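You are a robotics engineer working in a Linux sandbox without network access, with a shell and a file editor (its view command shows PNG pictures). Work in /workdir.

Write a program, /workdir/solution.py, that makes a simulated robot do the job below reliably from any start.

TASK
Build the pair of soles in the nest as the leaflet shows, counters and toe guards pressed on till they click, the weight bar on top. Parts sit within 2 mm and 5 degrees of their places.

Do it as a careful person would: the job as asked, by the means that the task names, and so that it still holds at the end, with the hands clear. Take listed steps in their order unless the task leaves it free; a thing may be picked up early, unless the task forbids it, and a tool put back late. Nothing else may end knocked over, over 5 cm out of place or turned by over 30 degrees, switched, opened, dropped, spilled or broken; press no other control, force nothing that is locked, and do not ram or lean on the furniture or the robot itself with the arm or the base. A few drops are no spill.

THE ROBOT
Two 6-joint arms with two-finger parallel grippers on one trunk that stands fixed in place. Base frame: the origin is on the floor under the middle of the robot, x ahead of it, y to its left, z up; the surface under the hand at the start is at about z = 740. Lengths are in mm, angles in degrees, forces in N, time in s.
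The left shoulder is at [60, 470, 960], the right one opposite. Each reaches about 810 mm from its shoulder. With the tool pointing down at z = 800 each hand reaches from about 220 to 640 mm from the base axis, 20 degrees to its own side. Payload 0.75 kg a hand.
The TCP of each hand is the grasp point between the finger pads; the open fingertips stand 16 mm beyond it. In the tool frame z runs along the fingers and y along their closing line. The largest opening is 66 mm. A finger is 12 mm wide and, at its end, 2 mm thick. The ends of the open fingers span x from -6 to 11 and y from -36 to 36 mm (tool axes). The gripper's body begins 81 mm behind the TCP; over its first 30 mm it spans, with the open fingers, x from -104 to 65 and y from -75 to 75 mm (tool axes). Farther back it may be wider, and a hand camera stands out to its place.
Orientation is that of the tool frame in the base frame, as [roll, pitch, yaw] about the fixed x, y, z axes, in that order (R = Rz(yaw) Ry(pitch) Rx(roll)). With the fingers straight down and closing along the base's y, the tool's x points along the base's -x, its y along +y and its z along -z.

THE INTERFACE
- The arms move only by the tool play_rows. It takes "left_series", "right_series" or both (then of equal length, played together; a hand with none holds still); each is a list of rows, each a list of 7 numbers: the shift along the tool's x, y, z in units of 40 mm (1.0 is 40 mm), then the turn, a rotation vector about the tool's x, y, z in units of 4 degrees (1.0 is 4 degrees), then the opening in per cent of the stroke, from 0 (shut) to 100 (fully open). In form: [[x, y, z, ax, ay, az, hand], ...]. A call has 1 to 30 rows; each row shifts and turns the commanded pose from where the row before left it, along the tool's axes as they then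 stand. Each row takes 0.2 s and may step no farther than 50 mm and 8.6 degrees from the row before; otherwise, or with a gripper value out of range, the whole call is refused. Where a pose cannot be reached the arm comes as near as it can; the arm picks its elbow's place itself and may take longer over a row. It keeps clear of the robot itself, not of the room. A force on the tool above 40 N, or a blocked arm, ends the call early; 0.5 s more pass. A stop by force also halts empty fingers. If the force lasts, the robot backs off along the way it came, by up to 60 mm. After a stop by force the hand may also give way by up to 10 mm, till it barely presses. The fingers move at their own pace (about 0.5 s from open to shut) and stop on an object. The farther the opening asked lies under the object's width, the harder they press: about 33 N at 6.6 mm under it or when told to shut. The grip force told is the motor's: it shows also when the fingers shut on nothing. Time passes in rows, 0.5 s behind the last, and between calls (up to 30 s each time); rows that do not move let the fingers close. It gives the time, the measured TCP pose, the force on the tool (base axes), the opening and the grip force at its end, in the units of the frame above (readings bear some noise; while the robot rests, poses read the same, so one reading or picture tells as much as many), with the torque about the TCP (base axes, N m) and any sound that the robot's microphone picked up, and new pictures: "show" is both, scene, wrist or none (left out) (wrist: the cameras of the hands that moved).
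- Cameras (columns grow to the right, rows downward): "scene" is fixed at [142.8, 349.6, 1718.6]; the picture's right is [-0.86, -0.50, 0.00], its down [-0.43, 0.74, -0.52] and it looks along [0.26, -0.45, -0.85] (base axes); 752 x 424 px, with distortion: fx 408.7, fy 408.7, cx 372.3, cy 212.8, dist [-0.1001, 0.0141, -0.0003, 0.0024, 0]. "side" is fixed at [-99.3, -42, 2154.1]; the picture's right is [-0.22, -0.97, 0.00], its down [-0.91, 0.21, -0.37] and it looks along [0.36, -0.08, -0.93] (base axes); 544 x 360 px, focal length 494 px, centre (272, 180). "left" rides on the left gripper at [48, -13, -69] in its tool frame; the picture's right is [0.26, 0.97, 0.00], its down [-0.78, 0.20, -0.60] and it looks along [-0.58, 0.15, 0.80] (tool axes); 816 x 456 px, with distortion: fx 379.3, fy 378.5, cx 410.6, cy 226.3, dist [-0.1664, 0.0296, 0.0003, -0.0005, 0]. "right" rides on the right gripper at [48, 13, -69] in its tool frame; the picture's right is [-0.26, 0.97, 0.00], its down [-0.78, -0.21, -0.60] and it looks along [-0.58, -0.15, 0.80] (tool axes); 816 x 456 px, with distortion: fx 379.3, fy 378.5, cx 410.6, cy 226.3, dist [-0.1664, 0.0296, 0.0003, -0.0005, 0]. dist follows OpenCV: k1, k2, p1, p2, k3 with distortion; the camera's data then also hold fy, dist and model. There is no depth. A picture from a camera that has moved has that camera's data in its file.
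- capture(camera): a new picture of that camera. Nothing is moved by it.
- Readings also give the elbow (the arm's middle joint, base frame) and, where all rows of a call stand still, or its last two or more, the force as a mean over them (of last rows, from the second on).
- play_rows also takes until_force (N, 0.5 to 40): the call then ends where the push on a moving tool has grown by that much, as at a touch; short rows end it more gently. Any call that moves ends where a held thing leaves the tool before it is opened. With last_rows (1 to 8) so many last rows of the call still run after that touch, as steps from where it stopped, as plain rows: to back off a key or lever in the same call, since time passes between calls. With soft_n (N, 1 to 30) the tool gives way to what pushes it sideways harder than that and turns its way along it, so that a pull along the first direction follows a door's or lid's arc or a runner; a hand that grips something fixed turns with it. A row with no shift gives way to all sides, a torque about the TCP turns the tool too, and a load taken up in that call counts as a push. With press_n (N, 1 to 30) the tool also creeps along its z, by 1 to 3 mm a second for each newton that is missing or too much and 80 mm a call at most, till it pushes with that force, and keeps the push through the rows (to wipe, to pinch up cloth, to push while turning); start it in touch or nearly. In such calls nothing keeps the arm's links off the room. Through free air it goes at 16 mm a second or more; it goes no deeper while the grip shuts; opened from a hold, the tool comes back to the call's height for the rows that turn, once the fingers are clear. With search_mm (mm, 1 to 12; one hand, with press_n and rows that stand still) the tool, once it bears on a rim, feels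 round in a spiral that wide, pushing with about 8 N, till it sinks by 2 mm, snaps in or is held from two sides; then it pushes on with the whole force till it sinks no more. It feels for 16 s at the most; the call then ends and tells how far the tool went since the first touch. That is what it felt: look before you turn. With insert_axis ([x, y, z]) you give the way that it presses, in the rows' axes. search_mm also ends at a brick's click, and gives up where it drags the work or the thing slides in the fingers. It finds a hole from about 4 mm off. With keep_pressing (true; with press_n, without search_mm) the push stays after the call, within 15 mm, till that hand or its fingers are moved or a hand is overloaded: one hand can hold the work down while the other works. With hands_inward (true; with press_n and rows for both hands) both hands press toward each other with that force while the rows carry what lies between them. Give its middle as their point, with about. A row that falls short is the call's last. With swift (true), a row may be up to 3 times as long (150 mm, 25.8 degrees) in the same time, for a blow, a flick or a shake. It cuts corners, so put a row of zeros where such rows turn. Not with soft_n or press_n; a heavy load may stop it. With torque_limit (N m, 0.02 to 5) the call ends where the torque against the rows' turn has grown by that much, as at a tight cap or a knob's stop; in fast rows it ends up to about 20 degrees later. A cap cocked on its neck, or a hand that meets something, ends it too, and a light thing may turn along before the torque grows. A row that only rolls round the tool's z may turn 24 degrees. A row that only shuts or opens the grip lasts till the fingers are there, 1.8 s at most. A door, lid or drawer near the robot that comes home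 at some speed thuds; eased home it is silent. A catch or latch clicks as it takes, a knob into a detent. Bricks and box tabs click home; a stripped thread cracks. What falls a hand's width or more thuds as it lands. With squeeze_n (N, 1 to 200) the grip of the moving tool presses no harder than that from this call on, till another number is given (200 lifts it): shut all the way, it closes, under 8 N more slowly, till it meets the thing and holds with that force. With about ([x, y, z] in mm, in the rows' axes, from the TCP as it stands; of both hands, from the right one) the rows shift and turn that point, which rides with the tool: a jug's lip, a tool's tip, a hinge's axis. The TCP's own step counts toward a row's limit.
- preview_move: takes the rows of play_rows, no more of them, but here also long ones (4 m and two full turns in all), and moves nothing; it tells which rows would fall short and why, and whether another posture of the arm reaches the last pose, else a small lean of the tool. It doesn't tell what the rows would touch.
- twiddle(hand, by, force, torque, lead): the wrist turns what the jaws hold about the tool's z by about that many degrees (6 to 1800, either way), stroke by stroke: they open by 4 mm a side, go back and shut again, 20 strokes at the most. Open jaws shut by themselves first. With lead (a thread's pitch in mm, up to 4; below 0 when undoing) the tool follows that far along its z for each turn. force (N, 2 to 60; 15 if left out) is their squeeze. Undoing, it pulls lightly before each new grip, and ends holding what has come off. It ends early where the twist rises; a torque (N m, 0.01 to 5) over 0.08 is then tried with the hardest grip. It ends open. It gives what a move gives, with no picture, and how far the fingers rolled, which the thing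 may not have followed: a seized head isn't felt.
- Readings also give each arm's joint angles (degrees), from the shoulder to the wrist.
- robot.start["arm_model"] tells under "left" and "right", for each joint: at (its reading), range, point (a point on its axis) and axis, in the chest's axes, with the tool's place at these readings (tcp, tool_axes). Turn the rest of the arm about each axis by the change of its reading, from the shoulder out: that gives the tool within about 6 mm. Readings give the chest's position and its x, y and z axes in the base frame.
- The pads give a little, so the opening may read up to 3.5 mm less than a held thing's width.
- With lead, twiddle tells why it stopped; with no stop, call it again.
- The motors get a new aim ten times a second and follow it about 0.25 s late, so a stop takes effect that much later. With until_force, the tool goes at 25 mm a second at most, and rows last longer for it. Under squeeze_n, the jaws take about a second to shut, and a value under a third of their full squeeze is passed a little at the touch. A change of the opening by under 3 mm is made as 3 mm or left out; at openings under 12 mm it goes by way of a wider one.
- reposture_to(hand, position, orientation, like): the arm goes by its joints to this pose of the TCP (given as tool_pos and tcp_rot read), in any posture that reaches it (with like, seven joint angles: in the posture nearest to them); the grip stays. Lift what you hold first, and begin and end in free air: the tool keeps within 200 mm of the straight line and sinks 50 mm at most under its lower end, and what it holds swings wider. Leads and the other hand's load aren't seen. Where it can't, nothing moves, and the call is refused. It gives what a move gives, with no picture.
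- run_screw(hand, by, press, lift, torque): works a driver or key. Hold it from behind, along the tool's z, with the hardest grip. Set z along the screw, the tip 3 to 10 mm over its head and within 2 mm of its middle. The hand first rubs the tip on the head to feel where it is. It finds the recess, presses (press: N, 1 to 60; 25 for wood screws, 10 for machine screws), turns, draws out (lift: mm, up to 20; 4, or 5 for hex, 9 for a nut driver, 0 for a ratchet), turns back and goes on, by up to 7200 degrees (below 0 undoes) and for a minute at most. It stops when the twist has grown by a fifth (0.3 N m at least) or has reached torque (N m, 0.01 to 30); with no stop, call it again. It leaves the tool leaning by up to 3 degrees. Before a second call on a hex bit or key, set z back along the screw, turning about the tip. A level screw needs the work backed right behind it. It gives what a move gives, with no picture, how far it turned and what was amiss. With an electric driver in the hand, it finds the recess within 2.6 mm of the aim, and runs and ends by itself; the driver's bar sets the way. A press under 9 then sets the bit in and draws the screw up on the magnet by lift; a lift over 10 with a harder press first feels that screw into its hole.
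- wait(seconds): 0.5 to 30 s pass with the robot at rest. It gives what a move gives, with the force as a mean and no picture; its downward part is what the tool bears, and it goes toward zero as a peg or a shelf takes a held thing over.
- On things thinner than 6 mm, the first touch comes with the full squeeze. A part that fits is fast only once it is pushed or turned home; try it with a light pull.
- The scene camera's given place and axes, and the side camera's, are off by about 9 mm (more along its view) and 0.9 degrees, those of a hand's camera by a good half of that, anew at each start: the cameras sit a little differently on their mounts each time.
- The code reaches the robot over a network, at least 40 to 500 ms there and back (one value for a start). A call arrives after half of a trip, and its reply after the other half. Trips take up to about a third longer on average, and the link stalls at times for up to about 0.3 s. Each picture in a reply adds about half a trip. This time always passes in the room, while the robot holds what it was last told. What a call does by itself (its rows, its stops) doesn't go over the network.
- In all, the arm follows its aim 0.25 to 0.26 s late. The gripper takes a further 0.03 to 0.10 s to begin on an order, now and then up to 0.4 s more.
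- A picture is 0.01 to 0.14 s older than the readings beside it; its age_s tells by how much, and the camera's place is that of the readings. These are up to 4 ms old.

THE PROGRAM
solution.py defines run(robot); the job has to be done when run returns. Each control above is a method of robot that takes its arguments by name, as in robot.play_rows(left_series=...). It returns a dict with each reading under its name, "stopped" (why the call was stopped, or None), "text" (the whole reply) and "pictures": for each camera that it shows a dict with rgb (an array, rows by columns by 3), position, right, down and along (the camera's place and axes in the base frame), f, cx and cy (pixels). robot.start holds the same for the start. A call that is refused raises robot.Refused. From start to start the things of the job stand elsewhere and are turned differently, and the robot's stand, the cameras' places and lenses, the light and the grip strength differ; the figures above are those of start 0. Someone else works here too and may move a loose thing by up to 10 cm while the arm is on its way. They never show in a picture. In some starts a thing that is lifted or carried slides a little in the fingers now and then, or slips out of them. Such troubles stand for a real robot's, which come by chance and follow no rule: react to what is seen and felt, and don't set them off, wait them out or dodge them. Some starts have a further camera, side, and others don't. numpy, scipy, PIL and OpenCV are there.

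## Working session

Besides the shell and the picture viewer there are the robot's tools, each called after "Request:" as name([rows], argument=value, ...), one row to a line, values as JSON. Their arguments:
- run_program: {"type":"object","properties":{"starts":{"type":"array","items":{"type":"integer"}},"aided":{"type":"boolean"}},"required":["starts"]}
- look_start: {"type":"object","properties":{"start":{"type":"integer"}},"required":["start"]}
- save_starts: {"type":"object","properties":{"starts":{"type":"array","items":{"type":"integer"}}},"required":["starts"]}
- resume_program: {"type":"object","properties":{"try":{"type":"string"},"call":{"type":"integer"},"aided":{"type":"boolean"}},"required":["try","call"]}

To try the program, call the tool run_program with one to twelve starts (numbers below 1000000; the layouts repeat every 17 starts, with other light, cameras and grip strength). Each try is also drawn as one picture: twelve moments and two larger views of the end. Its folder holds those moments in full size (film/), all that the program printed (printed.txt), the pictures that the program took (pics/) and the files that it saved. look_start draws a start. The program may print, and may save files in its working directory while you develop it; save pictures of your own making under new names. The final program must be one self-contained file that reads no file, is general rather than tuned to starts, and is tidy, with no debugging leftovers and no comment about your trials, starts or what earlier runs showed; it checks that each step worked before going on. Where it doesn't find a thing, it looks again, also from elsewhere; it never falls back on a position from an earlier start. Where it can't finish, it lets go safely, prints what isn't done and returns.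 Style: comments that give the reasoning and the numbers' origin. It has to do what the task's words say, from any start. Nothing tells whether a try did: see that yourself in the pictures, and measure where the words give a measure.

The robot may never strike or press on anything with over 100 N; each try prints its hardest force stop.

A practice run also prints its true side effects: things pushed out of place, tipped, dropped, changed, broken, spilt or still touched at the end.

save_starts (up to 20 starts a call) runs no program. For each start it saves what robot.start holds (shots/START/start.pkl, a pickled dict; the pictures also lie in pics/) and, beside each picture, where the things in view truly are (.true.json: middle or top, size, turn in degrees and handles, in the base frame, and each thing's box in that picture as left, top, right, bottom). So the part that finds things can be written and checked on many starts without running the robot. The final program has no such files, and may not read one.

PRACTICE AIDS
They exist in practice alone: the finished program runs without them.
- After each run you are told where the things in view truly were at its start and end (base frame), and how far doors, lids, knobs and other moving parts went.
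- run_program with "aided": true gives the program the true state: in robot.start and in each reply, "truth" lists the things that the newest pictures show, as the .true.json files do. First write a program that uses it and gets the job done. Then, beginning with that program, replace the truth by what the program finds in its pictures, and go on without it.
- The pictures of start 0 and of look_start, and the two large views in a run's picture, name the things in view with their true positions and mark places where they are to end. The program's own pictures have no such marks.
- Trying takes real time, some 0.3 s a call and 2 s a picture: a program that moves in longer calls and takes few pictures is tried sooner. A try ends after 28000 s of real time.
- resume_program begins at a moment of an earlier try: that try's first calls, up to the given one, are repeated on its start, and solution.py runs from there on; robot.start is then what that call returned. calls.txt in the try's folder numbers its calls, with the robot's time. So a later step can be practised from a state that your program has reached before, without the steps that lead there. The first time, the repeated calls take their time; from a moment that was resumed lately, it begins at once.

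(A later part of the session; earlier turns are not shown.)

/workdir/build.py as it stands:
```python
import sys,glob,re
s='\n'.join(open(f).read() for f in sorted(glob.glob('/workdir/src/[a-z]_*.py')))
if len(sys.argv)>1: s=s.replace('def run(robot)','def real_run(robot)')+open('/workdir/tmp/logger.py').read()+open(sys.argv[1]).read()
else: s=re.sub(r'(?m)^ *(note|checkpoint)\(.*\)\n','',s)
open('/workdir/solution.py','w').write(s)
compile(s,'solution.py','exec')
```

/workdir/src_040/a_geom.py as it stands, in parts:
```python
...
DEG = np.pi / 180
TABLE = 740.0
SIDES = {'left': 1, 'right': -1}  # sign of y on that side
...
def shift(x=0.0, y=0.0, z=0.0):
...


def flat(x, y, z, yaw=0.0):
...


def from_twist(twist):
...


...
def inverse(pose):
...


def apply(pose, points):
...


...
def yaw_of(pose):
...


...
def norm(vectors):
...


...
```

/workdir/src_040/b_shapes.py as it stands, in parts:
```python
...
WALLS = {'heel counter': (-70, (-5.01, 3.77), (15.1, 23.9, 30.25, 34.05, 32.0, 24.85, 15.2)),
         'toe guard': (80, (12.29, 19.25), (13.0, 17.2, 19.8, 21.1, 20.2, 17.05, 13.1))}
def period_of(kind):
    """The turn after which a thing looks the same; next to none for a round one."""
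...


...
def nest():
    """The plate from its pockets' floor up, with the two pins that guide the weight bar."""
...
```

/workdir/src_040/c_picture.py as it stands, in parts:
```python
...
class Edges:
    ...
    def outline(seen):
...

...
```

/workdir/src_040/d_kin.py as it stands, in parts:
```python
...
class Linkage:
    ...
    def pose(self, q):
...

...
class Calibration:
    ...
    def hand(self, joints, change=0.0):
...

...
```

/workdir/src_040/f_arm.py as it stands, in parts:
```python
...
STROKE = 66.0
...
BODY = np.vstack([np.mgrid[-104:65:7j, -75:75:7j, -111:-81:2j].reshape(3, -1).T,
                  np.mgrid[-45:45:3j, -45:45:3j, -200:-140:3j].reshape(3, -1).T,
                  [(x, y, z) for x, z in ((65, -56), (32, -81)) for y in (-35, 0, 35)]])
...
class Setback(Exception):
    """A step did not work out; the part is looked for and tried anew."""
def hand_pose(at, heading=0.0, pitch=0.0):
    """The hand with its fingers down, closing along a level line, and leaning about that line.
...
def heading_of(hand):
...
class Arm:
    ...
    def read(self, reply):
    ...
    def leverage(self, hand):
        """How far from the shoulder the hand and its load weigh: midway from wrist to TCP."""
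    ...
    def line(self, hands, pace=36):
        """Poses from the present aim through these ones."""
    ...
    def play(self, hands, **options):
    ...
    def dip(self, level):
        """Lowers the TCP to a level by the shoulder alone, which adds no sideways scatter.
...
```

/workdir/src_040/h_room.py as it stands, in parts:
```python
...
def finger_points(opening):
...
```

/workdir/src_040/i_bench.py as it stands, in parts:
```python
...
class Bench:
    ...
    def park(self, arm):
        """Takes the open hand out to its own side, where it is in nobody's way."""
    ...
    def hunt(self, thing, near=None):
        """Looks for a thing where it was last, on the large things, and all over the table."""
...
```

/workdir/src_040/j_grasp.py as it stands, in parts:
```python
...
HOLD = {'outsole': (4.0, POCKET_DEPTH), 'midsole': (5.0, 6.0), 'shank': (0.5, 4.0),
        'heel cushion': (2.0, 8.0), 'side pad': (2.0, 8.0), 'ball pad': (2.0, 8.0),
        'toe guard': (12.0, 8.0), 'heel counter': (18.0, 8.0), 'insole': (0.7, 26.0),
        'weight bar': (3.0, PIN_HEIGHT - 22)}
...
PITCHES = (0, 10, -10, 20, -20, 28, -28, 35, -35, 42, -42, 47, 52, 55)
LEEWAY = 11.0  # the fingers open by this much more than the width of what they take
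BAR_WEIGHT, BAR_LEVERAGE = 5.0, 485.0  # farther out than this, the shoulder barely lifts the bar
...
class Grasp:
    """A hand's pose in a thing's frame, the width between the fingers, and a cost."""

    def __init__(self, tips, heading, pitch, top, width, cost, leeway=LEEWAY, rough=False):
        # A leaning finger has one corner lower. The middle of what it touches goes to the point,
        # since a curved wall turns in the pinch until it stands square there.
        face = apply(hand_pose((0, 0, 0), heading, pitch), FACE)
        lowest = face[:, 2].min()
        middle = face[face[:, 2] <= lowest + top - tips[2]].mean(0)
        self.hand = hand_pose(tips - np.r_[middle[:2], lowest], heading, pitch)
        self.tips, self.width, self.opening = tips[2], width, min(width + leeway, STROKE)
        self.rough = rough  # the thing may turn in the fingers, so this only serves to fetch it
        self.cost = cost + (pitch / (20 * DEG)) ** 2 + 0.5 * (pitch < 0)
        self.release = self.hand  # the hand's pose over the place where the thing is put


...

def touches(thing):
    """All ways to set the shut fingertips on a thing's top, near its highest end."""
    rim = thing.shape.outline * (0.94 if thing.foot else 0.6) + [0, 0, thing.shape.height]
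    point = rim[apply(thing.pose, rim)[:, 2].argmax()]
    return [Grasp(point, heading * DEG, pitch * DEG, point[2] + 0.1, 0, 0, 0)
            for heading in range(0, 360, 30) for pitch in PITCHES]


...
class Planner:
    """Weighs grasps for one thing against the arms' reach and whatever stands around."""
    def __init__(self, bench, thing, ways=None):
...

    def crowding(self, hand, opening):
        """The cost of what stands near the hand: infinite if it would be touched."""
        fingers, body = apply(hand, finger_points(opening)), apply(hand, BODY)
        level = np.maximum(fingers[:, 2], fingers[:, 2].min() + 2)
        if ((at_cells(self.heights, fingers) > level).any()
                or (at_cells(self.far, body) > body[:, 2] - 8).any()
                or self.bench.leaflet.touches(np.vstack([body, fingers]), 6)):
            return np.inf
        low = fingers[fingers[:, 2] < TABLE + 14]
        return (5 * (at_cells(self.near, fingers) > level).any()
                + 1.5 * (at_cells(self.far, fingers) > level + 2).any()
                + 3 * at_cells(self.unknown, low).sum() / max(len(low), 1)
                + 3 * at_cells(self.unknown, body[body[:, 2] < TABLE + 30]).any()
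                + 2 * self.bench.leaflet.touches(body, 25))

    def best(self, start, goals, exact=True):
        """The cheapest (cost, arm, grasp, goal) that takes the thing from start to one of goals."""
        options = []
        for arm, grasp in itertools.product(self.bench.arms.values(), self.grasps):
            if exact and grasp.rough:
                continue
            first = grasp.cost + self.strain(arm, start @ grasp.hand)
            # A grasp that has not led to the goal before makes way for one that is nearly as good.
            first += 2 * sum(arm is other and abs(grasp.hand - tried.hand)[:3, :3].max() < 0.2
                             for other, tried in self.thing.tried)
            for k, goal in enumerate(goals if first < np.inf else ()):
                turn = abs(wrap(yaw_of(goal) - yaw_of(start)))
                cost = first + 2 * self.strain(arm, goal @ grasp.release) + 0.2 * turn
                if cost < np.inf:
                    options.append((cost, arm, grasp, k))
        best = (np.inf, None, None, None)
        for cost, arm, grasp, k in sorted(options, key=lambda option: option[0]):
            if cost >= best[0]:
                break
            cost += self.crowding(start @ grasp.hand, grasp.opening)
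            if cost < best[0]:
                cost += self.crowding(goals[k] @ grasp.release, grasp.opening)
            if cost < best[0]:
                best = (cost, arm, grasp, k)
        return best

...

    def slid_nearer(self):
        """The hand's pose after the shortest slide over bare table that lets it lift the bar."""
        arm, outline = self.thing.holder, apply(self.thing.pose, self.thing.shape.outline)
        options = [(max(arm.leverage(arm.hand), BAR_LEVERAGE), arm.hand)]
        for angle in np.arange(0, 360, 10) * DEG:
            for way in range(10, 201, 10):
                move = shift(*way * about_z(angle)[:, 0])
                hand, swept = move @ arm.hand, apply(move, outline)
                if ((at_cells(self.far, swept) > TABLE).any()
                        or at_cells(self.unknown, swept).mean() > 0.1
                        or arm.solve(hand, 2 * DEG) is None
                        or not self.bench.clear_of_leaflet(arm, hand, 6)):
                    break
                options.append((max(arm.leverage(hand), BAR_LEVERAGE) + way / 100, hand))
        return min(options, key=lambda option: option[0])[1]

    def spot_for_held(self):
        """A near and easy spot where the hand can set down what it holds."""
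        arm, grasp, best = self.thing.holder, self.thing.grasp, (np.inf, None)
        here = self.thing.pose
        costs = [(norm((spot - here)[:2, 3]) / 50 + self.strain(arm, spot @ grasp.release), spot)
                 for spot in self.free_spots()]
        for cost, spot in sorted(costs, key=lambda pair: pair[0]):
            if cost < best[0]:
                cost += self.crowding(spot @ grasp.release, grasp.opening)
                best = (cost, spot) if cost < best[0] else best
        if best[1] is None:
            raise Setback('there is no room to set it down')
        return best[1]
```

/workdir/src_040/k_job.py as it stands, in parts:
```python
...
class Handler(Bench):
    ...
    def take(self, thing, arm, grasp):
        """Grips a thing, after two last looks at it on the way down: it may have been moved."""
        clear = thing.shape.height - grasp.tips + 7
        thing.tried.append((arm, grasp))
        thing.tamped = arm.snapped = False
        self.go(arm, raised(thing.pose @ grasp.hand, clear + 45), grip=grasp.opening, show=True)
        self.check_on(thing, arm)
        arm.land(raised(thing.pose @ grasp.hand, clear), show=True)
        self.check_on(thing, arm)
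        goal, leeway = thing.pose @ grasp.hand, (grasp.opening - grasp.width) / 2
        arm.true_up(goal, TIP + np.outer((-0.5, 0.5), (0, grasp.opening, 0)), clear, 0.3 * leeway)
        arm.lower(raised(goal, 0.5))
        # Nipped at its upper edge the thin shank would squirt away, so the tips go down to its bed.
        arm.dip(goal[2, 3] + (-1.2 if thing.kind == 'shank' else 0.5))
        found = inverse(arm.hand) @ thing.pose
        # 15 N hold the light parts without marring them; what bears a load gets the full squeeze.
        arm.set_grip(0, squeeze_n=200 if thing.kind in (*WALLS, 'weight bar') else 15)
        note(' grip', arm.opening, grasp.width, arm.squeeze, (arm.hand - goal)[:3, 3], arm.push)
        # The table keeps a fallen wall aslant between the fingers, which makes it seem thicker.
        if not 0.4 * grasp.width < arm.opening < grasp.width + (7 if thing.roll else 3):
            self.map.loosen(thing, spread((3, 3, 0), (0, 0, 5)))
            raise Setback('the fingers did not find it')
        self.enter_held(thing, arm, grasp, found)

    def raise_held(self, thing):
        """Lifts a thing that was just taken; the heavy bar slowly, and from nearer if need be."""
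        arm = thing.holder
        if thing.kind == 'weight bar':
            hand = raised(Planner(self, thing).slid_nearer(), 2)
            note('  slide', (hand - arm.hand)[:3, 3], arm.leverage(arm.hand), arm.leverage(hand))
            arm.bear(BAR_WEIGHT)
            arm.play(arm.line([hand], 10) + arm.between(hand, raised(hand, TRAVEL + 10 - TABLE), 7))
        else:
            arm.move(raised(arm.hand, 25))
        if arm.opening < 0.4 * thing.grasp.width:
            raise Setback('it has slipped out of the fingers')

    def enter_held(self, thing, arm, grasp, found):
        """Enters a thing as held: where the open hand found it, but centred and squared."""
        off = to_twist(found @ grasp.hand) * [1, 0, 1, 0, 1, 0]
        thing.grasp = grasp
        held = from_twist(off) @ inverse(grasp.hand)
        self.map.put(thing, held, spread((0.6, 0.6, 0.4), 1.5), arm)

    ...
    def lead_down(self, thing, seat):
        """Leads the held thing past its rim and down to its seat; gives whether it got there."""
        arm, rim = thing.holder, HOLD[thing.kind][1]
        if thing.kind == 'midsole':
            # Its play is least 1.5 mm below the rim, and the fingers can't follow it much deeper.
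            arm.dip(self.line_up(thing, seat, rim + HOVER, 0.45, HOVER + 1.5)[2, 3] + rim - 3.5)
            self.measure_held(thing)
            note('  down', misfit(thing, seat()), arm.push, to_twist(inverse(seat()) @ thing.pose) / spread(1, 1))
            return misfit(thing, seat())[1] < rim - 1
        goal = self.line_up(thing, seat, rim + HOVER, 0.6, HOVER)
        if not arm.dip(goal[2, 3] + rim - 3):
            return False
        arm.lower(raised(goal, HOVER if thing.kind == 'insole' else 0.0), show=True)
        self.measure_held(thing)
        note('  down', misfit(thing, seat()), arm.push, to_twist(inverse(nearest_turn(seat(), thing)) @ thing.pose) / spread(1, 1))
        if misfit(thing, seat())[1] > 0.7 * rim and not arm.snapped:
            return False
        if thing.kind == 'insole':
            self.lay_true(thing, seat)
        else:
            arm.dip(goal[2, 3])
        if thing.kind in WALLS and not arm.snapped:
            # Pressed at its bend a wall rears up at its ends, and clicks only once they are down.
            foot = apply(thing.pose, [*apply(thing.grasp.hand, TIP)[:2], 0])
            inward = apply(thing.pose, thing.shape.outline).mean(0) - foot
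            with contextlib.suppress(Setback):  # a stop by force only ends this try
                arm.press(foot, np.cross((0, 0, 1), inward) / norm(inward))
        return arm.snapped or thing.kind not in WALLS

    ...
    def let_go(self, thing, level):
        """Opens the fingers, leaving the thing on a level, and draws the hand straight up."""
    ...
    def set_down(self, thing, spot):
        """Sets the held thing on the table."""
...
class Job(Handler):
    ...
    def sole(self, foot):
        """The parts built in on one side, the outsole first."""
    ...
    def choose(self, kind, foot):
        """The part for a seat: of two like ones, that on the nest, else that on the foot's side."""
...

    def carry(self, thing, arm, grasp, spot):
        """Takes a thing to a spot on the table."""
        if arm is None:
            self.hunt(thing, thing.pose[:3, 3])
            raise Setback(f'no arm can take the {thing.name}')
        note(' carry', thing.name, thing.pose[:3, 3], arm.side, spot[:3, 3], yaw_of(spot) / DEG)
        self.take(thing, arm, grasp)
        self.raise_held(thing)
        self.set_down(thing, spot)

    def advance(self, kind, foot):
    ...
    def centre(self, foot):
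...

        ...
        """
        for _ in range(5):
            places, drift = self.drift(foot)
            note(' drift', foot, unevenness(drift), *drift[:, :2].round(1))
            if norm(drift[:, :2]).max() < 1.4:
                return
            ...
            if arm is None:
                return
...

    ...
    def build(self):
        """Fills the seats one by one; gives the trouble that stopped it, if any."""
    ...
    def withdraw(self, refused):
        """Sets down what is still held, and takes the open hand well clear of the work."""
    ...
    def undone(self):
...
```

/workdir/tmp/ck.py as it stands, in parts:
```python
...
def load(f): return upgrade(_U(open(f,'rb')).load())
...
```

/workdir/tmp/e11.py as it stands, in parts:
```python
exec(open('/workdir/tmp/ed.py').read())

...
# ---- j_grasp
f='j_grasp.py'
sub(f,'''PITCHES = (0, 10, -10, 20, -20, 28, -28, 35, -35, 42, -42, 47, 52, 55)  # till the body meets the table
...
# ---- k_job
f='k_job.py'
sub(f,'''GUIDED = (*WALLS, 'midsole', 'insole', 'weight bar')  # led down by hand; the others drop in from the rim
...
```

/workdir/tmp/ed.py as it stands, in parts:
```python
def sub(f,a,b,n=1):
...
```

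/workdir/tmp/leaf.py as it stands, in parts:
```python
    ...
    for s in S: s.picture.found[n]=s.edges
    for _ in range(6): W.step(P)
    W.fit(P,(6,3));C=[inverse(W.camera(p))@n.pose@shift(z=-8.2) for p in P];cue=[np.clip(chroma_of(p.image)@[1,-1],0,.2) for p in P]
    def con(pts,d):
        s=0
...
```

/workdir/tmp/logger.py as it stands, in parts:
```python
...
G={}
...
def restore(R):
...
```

```bash
cd /workdir && cat src/b_shapes.py | sed -n 1,202p
```

```text
# ---------------------------------------------------------------- shapes
# All sizes are measured on the parts from hand-camera pictures. A part's frame has its origin
# in the underside, x toward the toe. Soles are given for the right foot; the left is mirrored.

LAST = np.array([  # outline of the midsole, anticlockwise from the heel
    (-95.6, 1.1), (-93.0, -12.5), (-82.2, -21.2), (-68.5, -24.1), (-54.4, -24.4),
    (-40.3, -24.3), (-26.3, -24.2), (-12.2, -24.9), (1.8, -26.4), (15.7, -28.7), (29.4, -32.0),
    (43.3, -34.2), (57.3, -33.4), (70.8, -29.3), (82.7, -22.0), (91.4, -11.0), (95.5, 2.4),
    (92.5, 15.9), (82.3, 25.4), (69.4, 31.0), (55.6, 33.7), (41.6, 33.8), (27.9, 30.8),
    (14.7, 25.7), (1.8, 20.2), (-12.0, 17.6), (-26.1, 17.7), (-39.9, 20.3), (-53.6, 23.7),
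    (-67.6, 25.0), (-81.4, 22.8), (-92.6, 14.6)])
LAST_SPLINE = CubicSpline(np.arange(33), np.vstack([LAST, LAST[:1]]), bc_type='periodic')
POCKET_Y, PIN_Y, PIN_HEIGHT = 50.4, 112.0, 47.5
POCKET_FLOOR, POCKET_DEPTH, OUTSOLE_FLOOR = TABLE + 8.2, 3.6, 4.0
PLATE = POCKET_FLOOR + POCKET_DEPTH  # the nest's top
RECESS = {'heel cushion': (-68.3, 0.7), 'shank': (-13.4, -3.5),
          'ball pad': (50.5, 16.3), 'side pad': (41.4, -15.6)}
# Walls: x of their origin on the sole, their ends along the spline, their heights end to end.
WALLS = {'heel counter': (-70, (-5.01, 3.77), (15.1, 23.9, 30.25, 34.05, 32.0, 24.85, 15.2)),
         'toe guard': (80, (12.29, 19.25), (13.0, 17.2, 19.8, 21.1, 20.2, 17.05, 13.1))}


def period_of(kind):
    """The turn after which a thing looks the same; next to none for a round one."""
    return {'heel cushion': 1e-9, 'side pad': 1e-9, 'ball pad': np.pi, 'shank': np.pi,
            'weight bar': np.pi}.get(kind, 2 * np.pi)


def place_on_midsole(kind, foot):
    """Where a part of a sole belongs, in the midsole's frame."""
    if kind in RECESS:
        x, y = RECESS[kind]
        return shift(x, -SIDES[foot] * y, 14 - SHAPES[kind].height)
    if kind in WALLS:
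        return shift(WALLS[kind][0], 0, 10 - OUTSOLE_FLOOR)
    return shift(z={'outsole': -OUTSOLE_FLOOR, 'midsole': 0, 'insole': 14}[kind])


def last(offset, foot='right', at=np.arange(128) / 4):
    """The midsole's outline grown by offset, at the given places along the spline."""
    along = LAST_SPLINE(at, 1)
    outward = along[:, ::-1] * [1, -1] / norm(along)[:, None]
    return (LAST_SPLINE(at) + outward * np.reshape(offset, (-1, 1))) * [1, -SIDES[foot]]


def oval(a, b, count=40):
    angle = np.linspace(0, 2 * np.pi, count, endpoint=False)
    return np.c_[a * np.cos(angle), b * np.sin(angle)]


def box(a, b, corner, step):
    """A rectangle of half sizes a, b with round corners and a point about every step mm."""
    centres = np.array([(1, 1), (-1, 1), (-1, -1), (1, -1), (1, 1)]) * [a - corner, b - corner]
    points = []
    for k in range(4):
        angle = (k + np.arange(4) / 3) * np.pi / 2
        arc = corner * np.c_[np.cos(angle), np.sin(angle)]
        count = int(norm(centres[k + 1] - centres[k]) / step) + 2
        points += [centres[k] + arc, np.linspace(*centres[k:k + 2], count)[1:-1] + arc[-1]]
    return np.vstack(points)


class Shape:
    """What is needed to draw a thing, to find its edges and to keep the hand off it.

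    slices: level cuts (height, contours, whether it is the top face).
    ribs: rows of cross-sections; the outermost point of each lies on the silhouette.
    rims: the edges of the top face.
    """

    def __init__(self, look, slices, ribs, rims=()):
        self.look, self.slices, self.ribs, self.rims = look, slices, ribs, rims
        self.cloud = np.vstack([lift(c, z) for z, contours, _ in slices for c in contours])
        self.height = self.cloud[:, 2].max()
        self.radius = norm(self.cloud[:, :2]).max()
        self.outline = lift(slices[0][1][0], 0)
        self.by_rims = len(rims) > 0
        rows = [rim[:, None] for rim in rims] or ribs
        most = max(row.shape[1] for row in rows)
        rows = [row[:, np.arange(most) % row.shape[1]] for row in rows]
        self.edge = np.concatenate(rows)
        along = np.concatenate([np.gradient(row, axis=0, edge_order=2) for row in rows])
        self.along = along / norm(along)[..., None]

    def squashed(self, hand, share):
        """The shape of a soft part that a hand presses to this share of its width.

        The fingers hide much of a small part's rim, so that one is known by its silhouette.
        """
        def press(points):
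            across = hand[:points.shape[-1], 1]
            aside = (points - hand[:len(across), 3]) @ across
            return points - aside[..., None] * across * (1 - share)

        return Shape(self.look, [(z, [press(c) for c in contours], top)
                                 for z, contours, top in self.slices],
                     [press(rib) for rib in self.ribs],
                     [press(rim) for rim in self.rims if self.radius > 30])


def slab(look, outline, height, holes=(), floor=-1.0, by_rims=False):
    """An upright prism with holes that reach down to floor, or right through."""
    levels = np.linspace(0, height, int(height / 1.6) + 2)
    slices = [(z, [outline, *(holes if z > floor else ())], z == height) for z in levels]
    ribs = [np.stack([lift(c, 0), lift(c, height)], 1) for c in slices[0][1]]
    return Shape(look, slices, ribs, [lift(c, height) for c in (outline, *holes) if by_rims])


def midsole(foot):
    """14 mm thick, with four recesses that leave their parts some 0.6 mm a side."""
    cuts = {'heel cushion': oval(15.6, 15.6), 'shank': box(26.7, 7.75, 3.5, 3),
            'ball pad': oval(18.6, 11.15), 'side pad': oval(11.15, 11.15)}
    holes = [(cuts[kind] + RECESS[kind]) * [1, -SIDES[foot]] for kind in cuts]
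    return slab('white', last(0, foot), 14, holes, 6, by_rims=True)


def wall_point(kind, foot, along, across, z):
    """Points of a wall, from 0 to 1 along it and across it; z is a function of its height there.

    It is 3.4 mm thick and stands 1.2 mm clear of the midsole.
    """
    origin, ends, heights = WALLS[kind]
    height = CubicSpline(np.linspace(0, 1, len(heights)), heights)(along)
    return lift(last(1.2 + 3.4 * across, foot, np.interp(along, (0, 1), ends)) - [origin, 0],
                z(height))


def wall_ribs(kind, foot):
    """Cross-sections of a wall, which is round on top, and the edges of its two ends."""
    section = [(0, 1), (0.22, 0.25), (0.5, 0), (0.78, 0.25), (1, 1), (1, np.inf), (0, np.inf)]
    body = [wall_point(kind, foot, np.linspace(0, 1, 41), across, lambda h: np.maximum(h - down, 0))
            for across, down in section]
    ends = [[wall_point(kind, foot, np.full(6, end), across,
                        lambda h: np.linspace(1.5, h[0] - 2, 6))
             for across in (0, 1)] for end in (0, 1)]
    return [np.stack(rows, 1) for rows in (body, *ends)]


def wall(kind, foot):
    """A standing wall. Its inner face mirrors the table, so that lower edge is left out."""
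    body, *ends = wall_ribs(kind, foot)
    inner, top, outer = body[:, 0, :2], body[:, 2, 2], body[:, 4, :2]
    slices = [(z, [np.vstack([inner[top >= z], outer[top >= z][::-1]])], False)
              for z in np.linspace(0, top.max() - 0.4, int(top.max() / 1.2))]
    return Shape('blue', slices, [body[:, :-1], *ends])


def fallen_wall(kind, foot, roll):
    """A wall that has rolled over its bend, about y, by about roll degrees.

    It rests with its centre of mass as low as may be; the new origin lies under that centre.
    """
    ribs = wall_ribs(kind, foot)
    solid = np.vstack([wall_point(kind, foot, np.linspace(0, 1, 300), across,
                                  lambda h: np.where(z < h, z, -1))
                       for across in np.linspace(0, 1, 8) for z in np.arange(0, 35, 0.4)])
    solid = solid[solid[:, 2] >= 0]
    centred = flat(0, 0, 0, np.pi * (WALLS[kind][0] < 0)) @ shift(*-solid.mean(0))
    poses = (frame(rotation([rock * DEG, 0, 0]) @ rotation([0, (roll + more) * DEG, 0])) @ centred
             for rock, more in itertools.product(range(-20, 21, 2), repeat=2))
    rest = max(poses, key=lambda pose: apply(pose, ribs[0])[..., 2].min())
    rest = shift(z=-apply(rest, ribs[0])[..., 2].min()) @ rest
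    solid, slices = apply(rest, solid), []
    for z in np.arange(0.5, solid[:, 2].max(), 1.0):
        cut = np.zeros((200, 200), 'u1')  # 100 mm square
        cut[tuple(np.rint(2 * solid[abs(solid[:, 2] - z) < 0.5, 1::-1] + 100).astype(int).T)] = 1
        contours, _ = cv2.findContours(cut, cv2.RETR_EXTERNAL, cv2.CHAIN_APPROX_SIMPLE)
        slices.append((z, [cv2.approxPolyDP(c, 1, True)[:, 0] / 2 - 50 for c in contours], False))
    shape = Shape('blue', slices, [apply(rest, rib) for rib in ribs])
    shape.rest, shape.outline = rest, lift(oval(shape.radius, shape.radius), 0)  # room to roll
    return shape


def nest():
    """The plate from its pockets' floor up, with the two pins that guide the weight bar."""
    pockets = [last(5.7, foot) + [0, POCKET_Y * y] for foot, y in SIDES.items()]
    plate = slab('plate', box(115, 129, 0.5, 8), POCKET_DEPTH, pockets)
    pins = [(z, [oval(3.5, 3.5, 10) + [0, y]], False)
            for y in (PIN_Y, -PIN_Y) for z in np.linspace(POCKET_DEPTH + 2, PIN_HEIGHT, 15)]
    return Shape('plate', plate.slices + pins, plate.ribs)


SHAPES = {
    'nest': nest(),
    'weight bar': slab('steel', box(11, 125, 0.5, 5), 12,
                       [oval(4.7, 4.7, 20) + [0, y] for y in (PIN_Y, -PIN_Y)], by_rims=True),
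    'shank': slab('black', box(26, 7, 3, 2), 4),
    'heel cushion': slab('orange', oval(15, 15), 8, by_rims=True),
    'ball pad': slab('red', oval(18, 10.5), 8, by_rims=True),
    'side pad': slab('yellow', oval(10.5, 10.5), 8, by_rims=True),
}
for _foot in SIDES:
    SHAPES[_foot + ' outsole'] = slab('tan', last(4.6, _foot), 10, [last(0.7, _foot)],
                                      OUTSOLE_FLOOR, by_rims=True)
    SHAPES[_foot + ' midsole'] = midsole(_foot)
    SHAPES[_foot + ' insole'] = slab('teal', last(-0.35, _foot), 4, by_rims=True)
    SHAPES.update({f'{_foot} {kind}': wall(kind, _foot) for kind in WALLS})
# A wall that is dropped may end on its back or upside down.
ROLLS = (90, 200)
FALLEN = {(f'{foot} {kind}', roll): fallen_wall(kind, foot, roll)
          for foot in SIDES for kind in WALLS for roll in ROLLS}
```

```bash
cd /workdir && cat > tmp/e50.py <<'EOF'
exec(open('/workdir/tmp/ed.py').read())
sub('j_grasp.py', '''    def __init__(self, tips, heading, pitch, top, width, cost, leeway=LEEWAY, rough=False):
''', '''    def __init__(self, tips, heading, pitch, top, width, cost, leeway=LEEWAY, rough=False, aside=0):
''')
sub('j_grasp.py', '''        self.hand = hand_pose(tips - np.r_[middle[:2], lowest], heading, pitch)
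''', '''        self.hand = hand_pose(tips - np.r_[middle[:2], lowest], heading, pitch) @ shift(y=aside)
        self.aside = aside  # the nearer finger sweeps the thing this far across
''')
sub('j_grasp.py', '''def touches(thing):
''', '''def tight_grasps(thing):
    """All ways to fetch a pad, a shank or the bar where no plain grasp has room or reach.

    It is taken off its middle or aslant, or by a wide open hand that stands to one side of it.
    """
    half = thing.shape.outline[:, :2].max(0)
    width, spine, ways = 2 * half.min(), half - half.min(), []
    if period_of(thing.kind) < 1:
        lines = [(0, heading, 0) for heading in range(0, 180, 10)]
    elif thing.kind == 'weight bar':
        lines = [(share, 90, 0) for share in np.linspace(-0.8, 0.8, 5)]
    else:
        lines = [(share, slant, abs(slant)) for share in np.linspace(-0.8, 0.8, 5)
                 for slant in range(-40, 41, 10) if not thing.foot]
    for (share, heading, slant), side in itertools.product(lines, (-1, 0, 1)):
        tips, leeway = np.r_[share * spine, HOLD[thing.kind][0]], 7 + slant / 3
        ways += [Grasp(tips, (heading + flip) * DEG, pitch * DEG, thing.shape.height, width,
                       3 * abs(share) + slant / 5 + 3 * abs(side), STROKE if side else leeway, True,
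                       side * (STROKE - width - leeway) / 2)
                 for flip in (0, 180) for pitch in PITCHES]
    return ways


def touches(thing):
''')
sub('j_grasp.py', '''    def crowding(self, hand, opening):
        """The cost of what stands near the hand: infinite if it would be touched."""
        fingers, body = apply(hand, finger_points(opening)), apply(hand, BODY)
''', '''    def crowding(self, hand, grasp):
        """The cost of what stands near the hand: infinite if it would be touched."""
        openings = np.arange(STROKE, grasp.width, -8) if grasp.aside else [grasp.opening]
        fingers, body = apply(hand, np.vstack([*map(finger_points, openings)])), apply(hand, BODY)
''')
sub('j_grasp.py', 'self.crowding(start @ grasp.hand, grasp.opening)', 'self.crowding(start @ grasp.hand, grasp)')
sub('j_grasp.py', 'self.crowding(goals[k] @ grasp.release, grasp.opening)', 'self.crowding(goals[k] @ grasp.release, grasp)')
sub('j_grasp.py', 'self.crowding(spot @ grasp.release, grasp.opening)', 'self.crowding(spot @ grasp.release, grasp)')
sub('j_grasp.py', '''    def slid_nearer(self):
        """The hand's pose after the shortest slide over bare table that lets it lift the bar."""
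''', '''    def slid_nearer(self, leverage):
        """The hand's pose after the shortest slide over bare table that brings it this near."""
''')
sub('j_grasp.py', 'options = [(max(arm.leverage(arm.hand), BAR_LEVERAGE), arm.hand)]', 'options = [(max(arm.leverage(arm.hand), leverage), arm.hand)]')
sub('j_grasp.py', 'options.append((max(arm.leverage(hand), BAR_LEVERAGE) + way / 100, hand))', 'options.append((max(arm.leverage(hand), leverage) + way / 100, hand))')
sub('k_job.py', 'Planner(self, thing).slid_nearer(), 2)', 'Planner(self, thing).slid_nearer(BAR_LEVERAGE), 2)')
sub('k_job.py', '''        goal, leeway = thing.pose @ grasp.hand, (grasp.opening - grasp.width) / 2
''', '''        goal, leeway = thing.pose @ grasp.hand, (grasp.opening - grasp.width) / 2 - abs(grasp.aside)
''')
sub('k_job.py', '''        held = from_twist(off) @ inverse(grasp.hand)
''', '''        held = from_twist(off) @ shift(y=grasp.aside) @ inverse(grasp.hand)
''')
sub('k_job.py', '''    def carry(self, thing, arm, grasp, spot):
        """Takes a thing to a spot on the table."""
        if arm is None:
            self.hunt(thing, thing.pose[:3, 3])
            raise Setback(f'no arm can take the {thing.name}')
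        note(' carry', thing.name, thing.pose[:3, 3], arm.side, spot[:3, 3], yaw_of(spot) / DEG)
        self.take(thing, arm, grasp)
        self.raise_held(thing)
        self.set_down(thing, spot)
''', '''    def fetch(self, thing):
        """Gets a thing out of a tight place. The bar, held off its middle, can only be slid."""
        planner = Planner(self, thing, tight_grasps(thing))
        cost, arm, grasp, _ = planner.best(thing.pose, [thing.pose], exact=False)
        if cost == np.inf:
            self.hunt(thing, thing.pose[:3, 3])
            raise Setback(f'no arm can take the {thing.name}')
        note(' fetch', thing.name, thing.pose[:3, 3], arm.side, cost, grasp.aside, grasp.hand[:3, 3], heading_of(grasp.hand) / DEG, np.degrees(np.arcsin(grasp.hand[2, 0])))
        self.take(thing, arm, grasp)
        if thing.kind == 'weight bar':
            arm.play(arm.line([planner.slid_nearer(BAR_LEVERAGE - 100)], 10))
            self.let_go(thing, TABLE)
        else:
            self.raise_held(thing)
            self.set_down(thing, planner.spot_for_held())

    def carry(self, thing, arm, grasp, spot):
        """Takes a thing to a spot on the table."""
        if arm is None:
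            self.fetch(thing)
            return
        note(' carry', thing.name, thing.pose[:3, 3], arm.side, spot[:3, 3], yaw_of(spot) / DEG)
        self.take(thing, arm, grasp)
        self.raise_held(thing)
        self.set_down(thing, spot)
''')
sub('k_job.py', '''        else:
            arm.dip(goal[2, 3])
        if thing.kind in WALLS and not arm.snapped:
''', '''        else:  # dipped till it bears, the bar would rub the soles off their places
            arm.dip(goal[2, 3] + 1.5 * (thing.kind == 'weight bar'))
        if thing.kind in WALLS and not arm.snapped:
''')
sub('k_job.py', '''        for _ in range(5):
            places, drift = self.drift(foot)
''', '''        for _ in range(6):
            places, drift = self.drift(foot)
''')
sub('k_job.py', '.max() < 1.4:', '.max() < 1.2:')
EOF
python tmp/e50.py && python build.py tmp/x3.py && cat > tmp/mc5.py <<'EOF'
exec(open('/workdir/tmp/ck.py').read())
import time
def note(*a,**k): pass
C=[c for k in (0,1) for c in pickle.load(open('tmp/mc1_%d.pkl'%k,'rb'))]
C=[c for c in C if c[-1]==np.inf]+[(15,'runs/039_start49/ck/0239_701.6.pkl',('side pad','left'),flat(678,147,740),np.inf)]
for lay,f,k,p,_ in C[int(sys.argv[1])::2]:
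    J=load(f);t=J.choose(*k);t0=time.time()
    P=Planner(J,t,tight_grasps(t));c,arm,g,_=P.best(p,[p],exact=False)
    print(lay,f[5:],k,p[:2,3].round(),round(yaw_of(p)/DEG),round(c,1),arm and (arm.side,round(g.aside),g.hand[:2,3].round(),round(heading_of(g.hand)/DEG),round(np.degrees(np.arcsin(g.hand[2,0])))),round(time.time()-t0,1),flush=True)
EOF
(python tmp/mc5.py 0 > tmp/mc5_0.txt & python tmp/mc5.py 1 > tmp/mc5_1.txt; wait); cat tmp/mc5_0.txt tmp/mc5_1.txt | sort -n; cat tmp/x12.py
```

```text
0 039_start51/ck/0555_1215.6.pkl ('weight bar', None) [ 598. -163.] 3 22.3 ('right', 18, array([-18., -92.]), 90, -20) 0.2
1 036_start35/ck/0276_661.7.pkl ('ball pad', 'right') [ 696. -382.] 120 inf None 1.4
2 039_start53/ck/0210_516.7.pkl ('heel cushion', 'right') [ 632. -346.] -7 8.0 ('right', -14, array([ -5., -14.]), -10, -28) 1.0
4 039_start55/ck/0053_194.7.pkl ('outsole', 'right') [ 343. -248.] 9 inf None 0.0
4 039_start55/ck/0263_630.3.pkl ('side pad', 'right') [ 481. -268.] 14 6.1 ('right', 19, array([-14., -13.]), 140, 0) 1.9
4 039_start55/ck/0525_1151.5.pkl ('weight bar', None) [560.  -8.] -1 27.8 ('right', -18, array([-18., -98.]), -90, 28) 0.2
5 039_start56/ck/0285_745.6.pkl ('ball pad', 'left') [712. 150.] 143 43.2 ('left', 0, array([11., -0.]), 180, -47) 0.7
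5 039_start56/ck/0285_745.6.pkl ('ball pad', 'left') [732. 160.] 144 inf None 0.6
6 039_start57/ck/0229_620.2.pkl ('side pad', 'left') [655. 233.] 11 18.7 ('left', 0, array([-1.,  5.]), -80, -42) 0.8
6 039_start57/ck/0486_1194.8.pkl ('weight bar', None) [537.  38.] -7 19.4 ('left', -18, array([-18.,  92.]), -90, -20) 0.2
7 039_start58/ck/0234_596.1.pkl ('side pad', 'left') [216. 508.] -12 14.0 ('left', -19, array([ 12., -16.]), 20, 20) 0.4
7 039_start58/ck/0648_1386.8.pkl ('weight bar', None) [570. -86.] 10 25.2 ('right', 18, array([-18., -94.]), 90, -28) 0.1
7 039_start58/ck/0648_1386.8.pkl ('weight bar', None) [579. -64.] 1 21.8 ('right', 18, array([-18., -95.]), 90, -35) 0.2
7 039_start58/ck/0648_1386.8.pkl ('weight bar', None) [586.   7.] -2 31.5 ('right', 18, array([-18., -96.]), 90, -42) 0.1
7 039_start58/ck/0648_1386.8.pkl ('weight bar', None) [608. -29.] 7 37.6 ('left', -18, array([-18.,  96.]), -90, -42) 0.1
7 039_start58/ck/0648_1386.8.pkl ('weight bar', None) [617. -34.] 1 inf None 0.1
8 039_start59/ck/0233_594.9.pkl ('heel cushion', 'right') [ 705. -309.] 12 inf None 0.6
8 039_start59/ck/0246_632.8.pkl ('side pad', 'left') [673. 195.] 8 inf None 0.6
8 039_start59/ck/0246_632.8.pkl ('side pad', 'left') [699. 228.] -3 25.4 ('left', -19, array([-7., 19.]), 180, 28) 0.5
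9 039_start60/ck/0214_520.0.pkl ('heel cushion', 'left') [744. 168.] -13 inf None 0.2
9 039_start60/ck/0214_520.0.pkl ('heel cushion', 'left') [757. 196.] 0 inf None 0.2
10 036_start44/ck/0162_411.8.pkl ('shank', 'left') [675.  89.] 164 inf None 0.8
10 036_start44/ck/0162_411.8.pkl ('shank', 'left') [686.  86.] 173 inf None 0.6
10 036_start44/ck/0162_411.8.pkl ('shank', 'left') [686. 107.] 149 inf None 0.8
10 036_start44/ck/0162_411.8.pkl ('shank', 'left') [692. 127.] 174 32.0 ('left', -16, array([22.,  9.]), 140, -47) 0.7
10 036_start44/ck/0162_411.8.pkl ('shank', 'left') [716. 108.] 149 inf None 0.6
10 036_start44/ck/0286_696.7.pkl ('ball pad', 'left') [586. 177.] 124 17.7 ('left', 0, array([-4.,  0.]), 180, -10) 2.4
11 031_start28/ck/0208_535.0.pkl ('heel cushion', 'left') [739. 189.] 14 inf None 0.3
11 031_start28/ck/0296_755.8.pkl ('ball pad', 'right') [ 707. -321.] 5 24.7 ('right', -14, array([ -1., -15.]), 30, -47) 2.1
11 031_start28/ck/0296_755.8.pkl ('ball pad', 'right') [ 712. -304.] -4 inf None 2.0
11 031_start28/ck/0296_755.8.pkl ('ball pad', 'right') [ 721. -318.] -2 inf None 1.9
11 031_start28/ck/0296_755.8.pkl ('ball pad', 'right') [ 725. -330.] 4 29.2 ('right', 0, array([-7., -3.]), 40, -47) 1.8
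12 036_start46/ck/0131_353.1.pkl ('shank', 'left') [703. 289.] 27 inf None 1.4
12 036_start46/ck/0485_1055.8.pkl ('weight bar', None) [545. -15.] 9 17.9 ('left', 0, array([ 0., 95.]), -90, -35) 0.2
12 036_start46/ck/0485_1055.8.pkl ('weight bar', None) [571. -30.] 16 22.3 ('left', 0, array([ 0., 99.]), 90, 35) 0.1
12 036_start46/ck/0485_1055.8.pkl ('weight bar', None) [583.  31.] 9 19.3 ('left', -18, array([-18.,  96.]), -90, -42) 0.1
12 036_start46/ck/0485_1055.8.pkl ('weight bar', None) [587. -12.] 13 23.1 ('left', -18, array([-18.,  96.]), -90, -47) 0.1
12 036_start46/ck/0485_1055.8.pkl ('weight bar', None) [590.  21.] 9 22.3 ('left', -18, array([-18.,  96.]), -90, -42) 0.1
12 036_start46/ck/0485_1055.8.pkl ('weight bar', None) [610.  43.] 6 28.4 ('left', -18, array([-18.,  95.]), -90, -35) 0.1
13 031_start30/ck/0486_1070.1.pkl ('weight bar', None) [544. -59.] 5 20.0 ('right', -18, array([-18., -95.]), -90, 10) 0.2
14 036_start48/ck/0557_1241.5.pkl ('weight bar', None) [ 450. -104.] 0 7.9 ('right', 0, array([-0., 44.]), 90, -20) 0.5
15 039_start49/ck/0239_701.6.pkl ('side pad', 'left') [678. 147.] 0 39.5 ('left', 0, array([-3.,  4.]), -50, -42) 0.4
16 039_start50/ck/0186_458.7.pkl ('shank', 'right') [ 720. -268.] 86 28.3 ('right', 16, array([ 7., 15.]), -40, -42) 0.7
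16 039_start50/ck/0574_1237.0.pkl ('weight bar', None) [566.  44.] -5 24.2 ('left', -18, array([-18.,  94.]), -90, -28) 0.2
16 039_start50/ck/0574_1237.0.pkl ('weight bar', None) [568.  30.] -11 23.8 ('right', 0, array([ -0., -96.]), 90, -47) 0.1
16 039_start50/ck/0574_1237.0.pkl ('weight bar', None) [571. 114.] -12 23.9 ('left', 18, array([-18.,  95.]), 90, 10) 0.2
16 039_start50/ck/0574_1237.0.pkl ('weight bar', None) [574. -11.] 4 25.8 ('left', -18, array([-18.,  96.]), -90, -42) 0.1
def main(robot):
    job=G['job']=restore(robot)
    L,R=job.arms['left'],job.arms['right']
    out=[]
    def snap(tag):
        L.send([L.sent],show=True)
        rgb=L.snapshot()[0];out.append((rgb,L.hand@L.mount,R.hand,R.opening))
    job.park(L);job.park(R)
    R.move(hand_pose((400,-130,900),0,0),grip=STROKE)
    look=lambda at,h,p:hand_pose(at,h*DEG,p*DEG)
    L.move(look((400,150,1060),-90,20));snap('a')
    R.move(hand_pose((400,-130,900),90*DEG,0));snap('b')
    R.move(hand_pose((400,-130,900),90*DEG,45*DEG));snap('c')
    R.move(hand_pose((400,-130,900),45*DEG,0));snap('d')
    R.move(hand_pose((400,-130,980),0,0));snap('e')
    R.move(hand_pose((400,-130,980),90*DEG,20*DEG));snap('f')
    pickle.dump(out,open('body.pkl','wb'))
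```

```bash
cd /workdir && cat > tmp/q1.py <<'EOF'
exec(open('/workdir/tmp/ck.py').read())
def note(*a,**k): pass
for f in ['039_start50/ck/0574_1237.0.pkl','039_start58/ck/0648_1386.8.pkl','039_start57/ck/0486_1194.8.pkl','039_start55/ck/0525_1151.5.pkl','036_start46/ck/0485_1055.8.pkl']:
    J=load('runs/'+f);t=J.choose('weight bar',None)
    print(f,t.pose[:3,3].round(),round(yaw_of(t.pose)/DEG),'nest',J.nest.pose[:3,3].round(),'leaf',J.leaflet.pose[:3,3].round())
EOF
python tmp/q1.py; cat tmp/logger.py | head -70
```

```text
039_start50/ck/0574_1237.0.pkl [519.  46. 740.] 0 nest [369.  45. 748.] leaf [633.  28. 739.]
039_start58/ck/0648_1386.8.pkl [523. -56. 740.] 0 nest [373. -56. 748.] leaf [646. -56. 739.]
039_start57/ck/0486_1194.8.pkl [477.  -3. 739.] 1 nest [327.  -5. 748.] leaf [600.  -3. 740.]
039_start55/ck/0525_1151.5.pkl [468.  -4. 740.] 0 nest [318.  -4. 748.] leaf [588.  -2. 740.]
036_start46/ck/0485_1055.8.pkl [518.  48. 740.] 0 nest [369.  48. 748.] leaf [641.  47. 739.]

import sys,pickle,time,os,traceback,glob,types,io,json
np.set_printoptions(precision=2,suppress=True,linewidth=250)
cv2.setNumThreads(1)
G={}
class Logged:
    def __init__(s,robot):
        s.r=robot;s.start=robot.start;s.Refused=robot.Refused;s.log=[];s.n=0;s.t=robot.start['time_s']
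    def __getattr__(s,name):
        if name.startswith('__') or name=='r': raise AttributeError(name)
        def f(**kw):
            d=getattr(s.r,name)(**kw);s.n+=1;s.t=d.get('time_s',s.t)
            s.log.append((name,kw,{k:(v if k!='pictures' else {c:s.n for c in v}) for k,v in d.items()}))
            for l in d.get('text','').split('\n'):
                if 'sound' in l.lower() or 'heard' in l.lower(): print('   ##',l)
            if d.get('stopped'): print('   ## stopped',d['stopped'])
            return d
        return f
def overlay(W,pic,sc=1,text='',crop=None):
    im=cv2.resize((np.sqrt(np.clip(pic.image,0,255)/255)*255).astype('u1'),None,fx=sc,fy=sc,interpolation=cv2.INTER_CUBIC);cam=W.camera(pic);scene=[(t,cam@W.seen(pic,t)) for t in W.things];lab=pic.draw(cam,scene)
    big=cv2.resize(lab//2,None,fx=sc,fy=sc,interpolation=cv2.INTER_NEAREST)
    for k,t in enumerate(W.things):
        e=pic.edges(cam,scene,lab,k,3);seen=W.seen(pic,t)
        for u,m in zip(project(apply(seen,e.points)),e.misses(seen)): cv2.circle(im,tuple(np.rint((u+.5)*sc-.5).astype(int)),1,(0,255,0) if abs(m)<1 else (255,0,0),-1)
        if len(e.points)<.5*e.expected or not e.expected:
            cs,_=cv2.findContours((big==k+1).astype('u1'),cv2.RETR_LIST,cv2.CHAIN_APPROX_NONE);cv2.drawContours(im,cs,-1,(255,0,255),1)
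    cv2.putText(im,text,(5,20),0,.6,(255,255,0),2)
    return im
def note(*a,picture=None):
    R=G['R'];print('%4d %5.0f'%(R.n,R.t),*[round(float(x),2) if isinstance(x,(float,np.floating)) else x for x in a])
    if picture is not None:
        os.makedirs('o',exist_ok=True);cv2.imwrite('o/%04d.jpg'%R.n,overlay(G['job'].map,picture,1,'%d %s'%(R.n,a[0]))[...,::-1],[1,93])
class _P(pickle.Pickler):
    def persistent_id(s,o):
        if isinstance(o,Logged): return ('robot',)
        if isinstance(o,type) and globals().get(o.__name__) is o: return ('class',o.__name__)
        if isinstance(o,Shape): return next((('shape',k) for k,v in {**SHAPES,**FALLEN}.items() if v is o),None)
        if isinstance(o,dict) and 'rgb' in o: return ('none',)
class _U(pickle.Unpickler):
    def persistent_load(s,p):
        return {'robot':lambda:G.get('R'),'class':lambda:globals()[p[1]],'shape':lambda:{**SHAPES,**FALLEN}[p[1]],'none':lambda:None}[p[0]]()
def checkpoint(job):
    R=G['R'];os.makedirs('ck',exist_ok=True)
    with open('ck/%04d_%.1f.pkl'%(R.n,R.t),'wb') as f: _P(f).dump(job)
def upgrade(job):
    for a in job.arms.values(): a.__dict__.setdefault('barred',[]);a.__dict__.setdefault('wind',np.zeros(6))
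    for t in job.parts+[job.nest]: t.__dict__.setdefault('tried',[]);t.__dict__.setdefault('clicked',False);t.__dict__.setdefault('tamped',False);t.__dict__.setdefault('roll',0);t.grasp and t.grasp.__dict__.setdefault('release',t.grasp.hand)
    for a in job.arms.values(): a.force=np.array(a.reply.get(a.side+'_force',[0,0,0]))
    return job
def restore(R):
    if R.start['time_s']==0: return None
    st=os.getcwd().split('_start')[1].split('_')[0]
    fs=sorted(glob.glob('/workdir/runs/*_start%s*/ck/*_%.1f.pkl'%(st,R.start['time_s'])))
    print('restoring',fs,os.getcwd())
    R.n=int(os.path.basename(fs[-1]).split('_')[0]);job=_U(open(fs[-1],'rb')).load()
    for a in job.arms.values(): a.reply=dict(a.reply,pictures={})
    upgrade(job)
    return job
def run(robot):
    R=G['R']=Logged(robot);sys.stdout=open('out.txt','w',buffering=1);t0=time.process_time()
    try: main(R)
    except Exception: traceback.print_exc(file=sys.stdout);sys.stdout=sys.__stdout__;print(traceback.format_exc()[-600:])
    finally:
        print('cpu',time.process_time()-t0,'sim',R.t)
        pickle.dump(({k:v for k,v in robot.start.items() if k!='pictures'},R.log),open('log.pkl','wb'));sys.stdout=sys.__stdout__
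```

```bash
cd /workdir && cat > tmp/x13.py <<'EOF'
def main(robot):
    job=G['job']=restore(robot)
    bar=job.choose('weight bar',None)
    target=shift(x=50)@bar.pose
    P=Planner(job,bar,[g for g in tight_grasps(bar) if not g.aside])
    c,arm,g,_=P.best(bar.pose,[target],exact=False)
    note('push out',c,arm.side,g.hand[:3,3])
    job.take(bar,arm,g)
    arm.play(arm.line([shift(x=52,z=1)@arm.hand],10))
    job.let_go(bar,TABLE);job.park(arm)
    job.hunt(bar,bar.pose[:3,3]);note('bar at',bar.pose[:3,3],yaw_of(bar.pose)/DEG)
    try: trouble=job.build()
    except (Setback,robot.Refused) as e: trouble=str(e)
    job.withdraw(robot.Refused);note('END',trouble,job.undone())
    w=[round(norm(job.drift(f)[1][:,:2]).max(),1) for f in SIDES if job.sole(f)]
    for f in SIDES:
        if job.sole(f): note('FINAL',f,*job.drift(f)[1][:,:2].round(1))
    print('END',trouble,job.undone(),'sim %.0f'%robot.t,*w,file=sys.__stdout__)
EOF
python build.py tmp/x13.py
```

```text
(no output)
```

Request:
resume_program(try="039_start50", call=574)

```text
start 50: the program ran to its end; ended at 1406 s after 72 calls; force stops 0; side effects: none; picture: runs/043_start50/film.png
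truly, at the start (base frame, mm): left outsole middle [374.0, 259.0, 745.0], turned -85.0 degrees; left midsole middle [338.0, 358.0, 747.0], turned -89.0 degrees; heel cushion middle [585.0, 540.0, 744.0], turned 62.0 degrees; ball pad middle [528.0, 263.0, 744.0], turned 144.0 degrees; side pad middle [573.0, 313.0, 744.0], turned 68.0 degrees; shank middle [462.0, 187.0, 742.0], turned -90.0 degrees; left insole middle [394.0, 448.0, 752.0], turned -89.0 degrees; right outsole middle [363.0, -157.0, 745.0], turned -83.0 degrees; right midsole middle [385.0, -278.0, 747.0], turned -85.0 degrees; heel cushion middle [553.0, -392.0, 744.0], turned 158.0 degrees; ball pad middle [619.0, -265.0, 744.0], turned 63.0 degrees; side pad middle [648.0, -323.0, 744.0], turned -171.0 degrees; shank middle [651.0, -253.0, 742.0], turned -17.0 degrees; right insole middle [324.0, -375.0, 752.0], turned -91.0 degrees; weight bar middle [520.0, 45.0, 746.0], turned -90.0 degrees; left heel counter middle [660.0, 304.0, 757.0], turned -141.0 degrees
truly, at the end (base frame, mm): left outsole middle [370.0, 95.0, 753.0], turned -90.0 degrees; left midsole middle [370.0, 95.0, 759.0], turned -90.0 degrees; ball pad middle [420.0, 80.0, 762.0], turned 90.0 degrees; side pad middle [411.0, 111.0, 762.0], turned 67.0 degrees; shank middle [356.0, 100.0, 764.0], turned -90.0 degrees; left insole middle [370.0, 96.0, 768.0], turned -90.0 degrees; right outsole middle [370.0, -5.0, 753.0], turned -90.0 degrees; right midsole middle [370.0, -5.0, 759.0], turned -90.0 degrees; heel cushion middle [301.0, -5.0, 762.0], turned 158.0 degrees; ball pad middle [420.0, 12.0, 762.0], turned 91.0 degrees; side pad middle [411.0, -20.0, 762.0], turned -170.0 degrees; shank middle [356.0, -9.0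, 764.0], turned -90.0 degrees; right insole middle [369.0, -6.0, 768.0], turned -90.0 degrees; weight bar middle [370.0, 45.0, 776.0], turned -90.0 degrees; left heel counter middle [300.0, 95.0, 775.0], turned -89.0 degrees; left toe guard middle [451.0, 95.0, 769.0], turned -90.0 degrees
END None [] sim 1406 1.1 1.4
```

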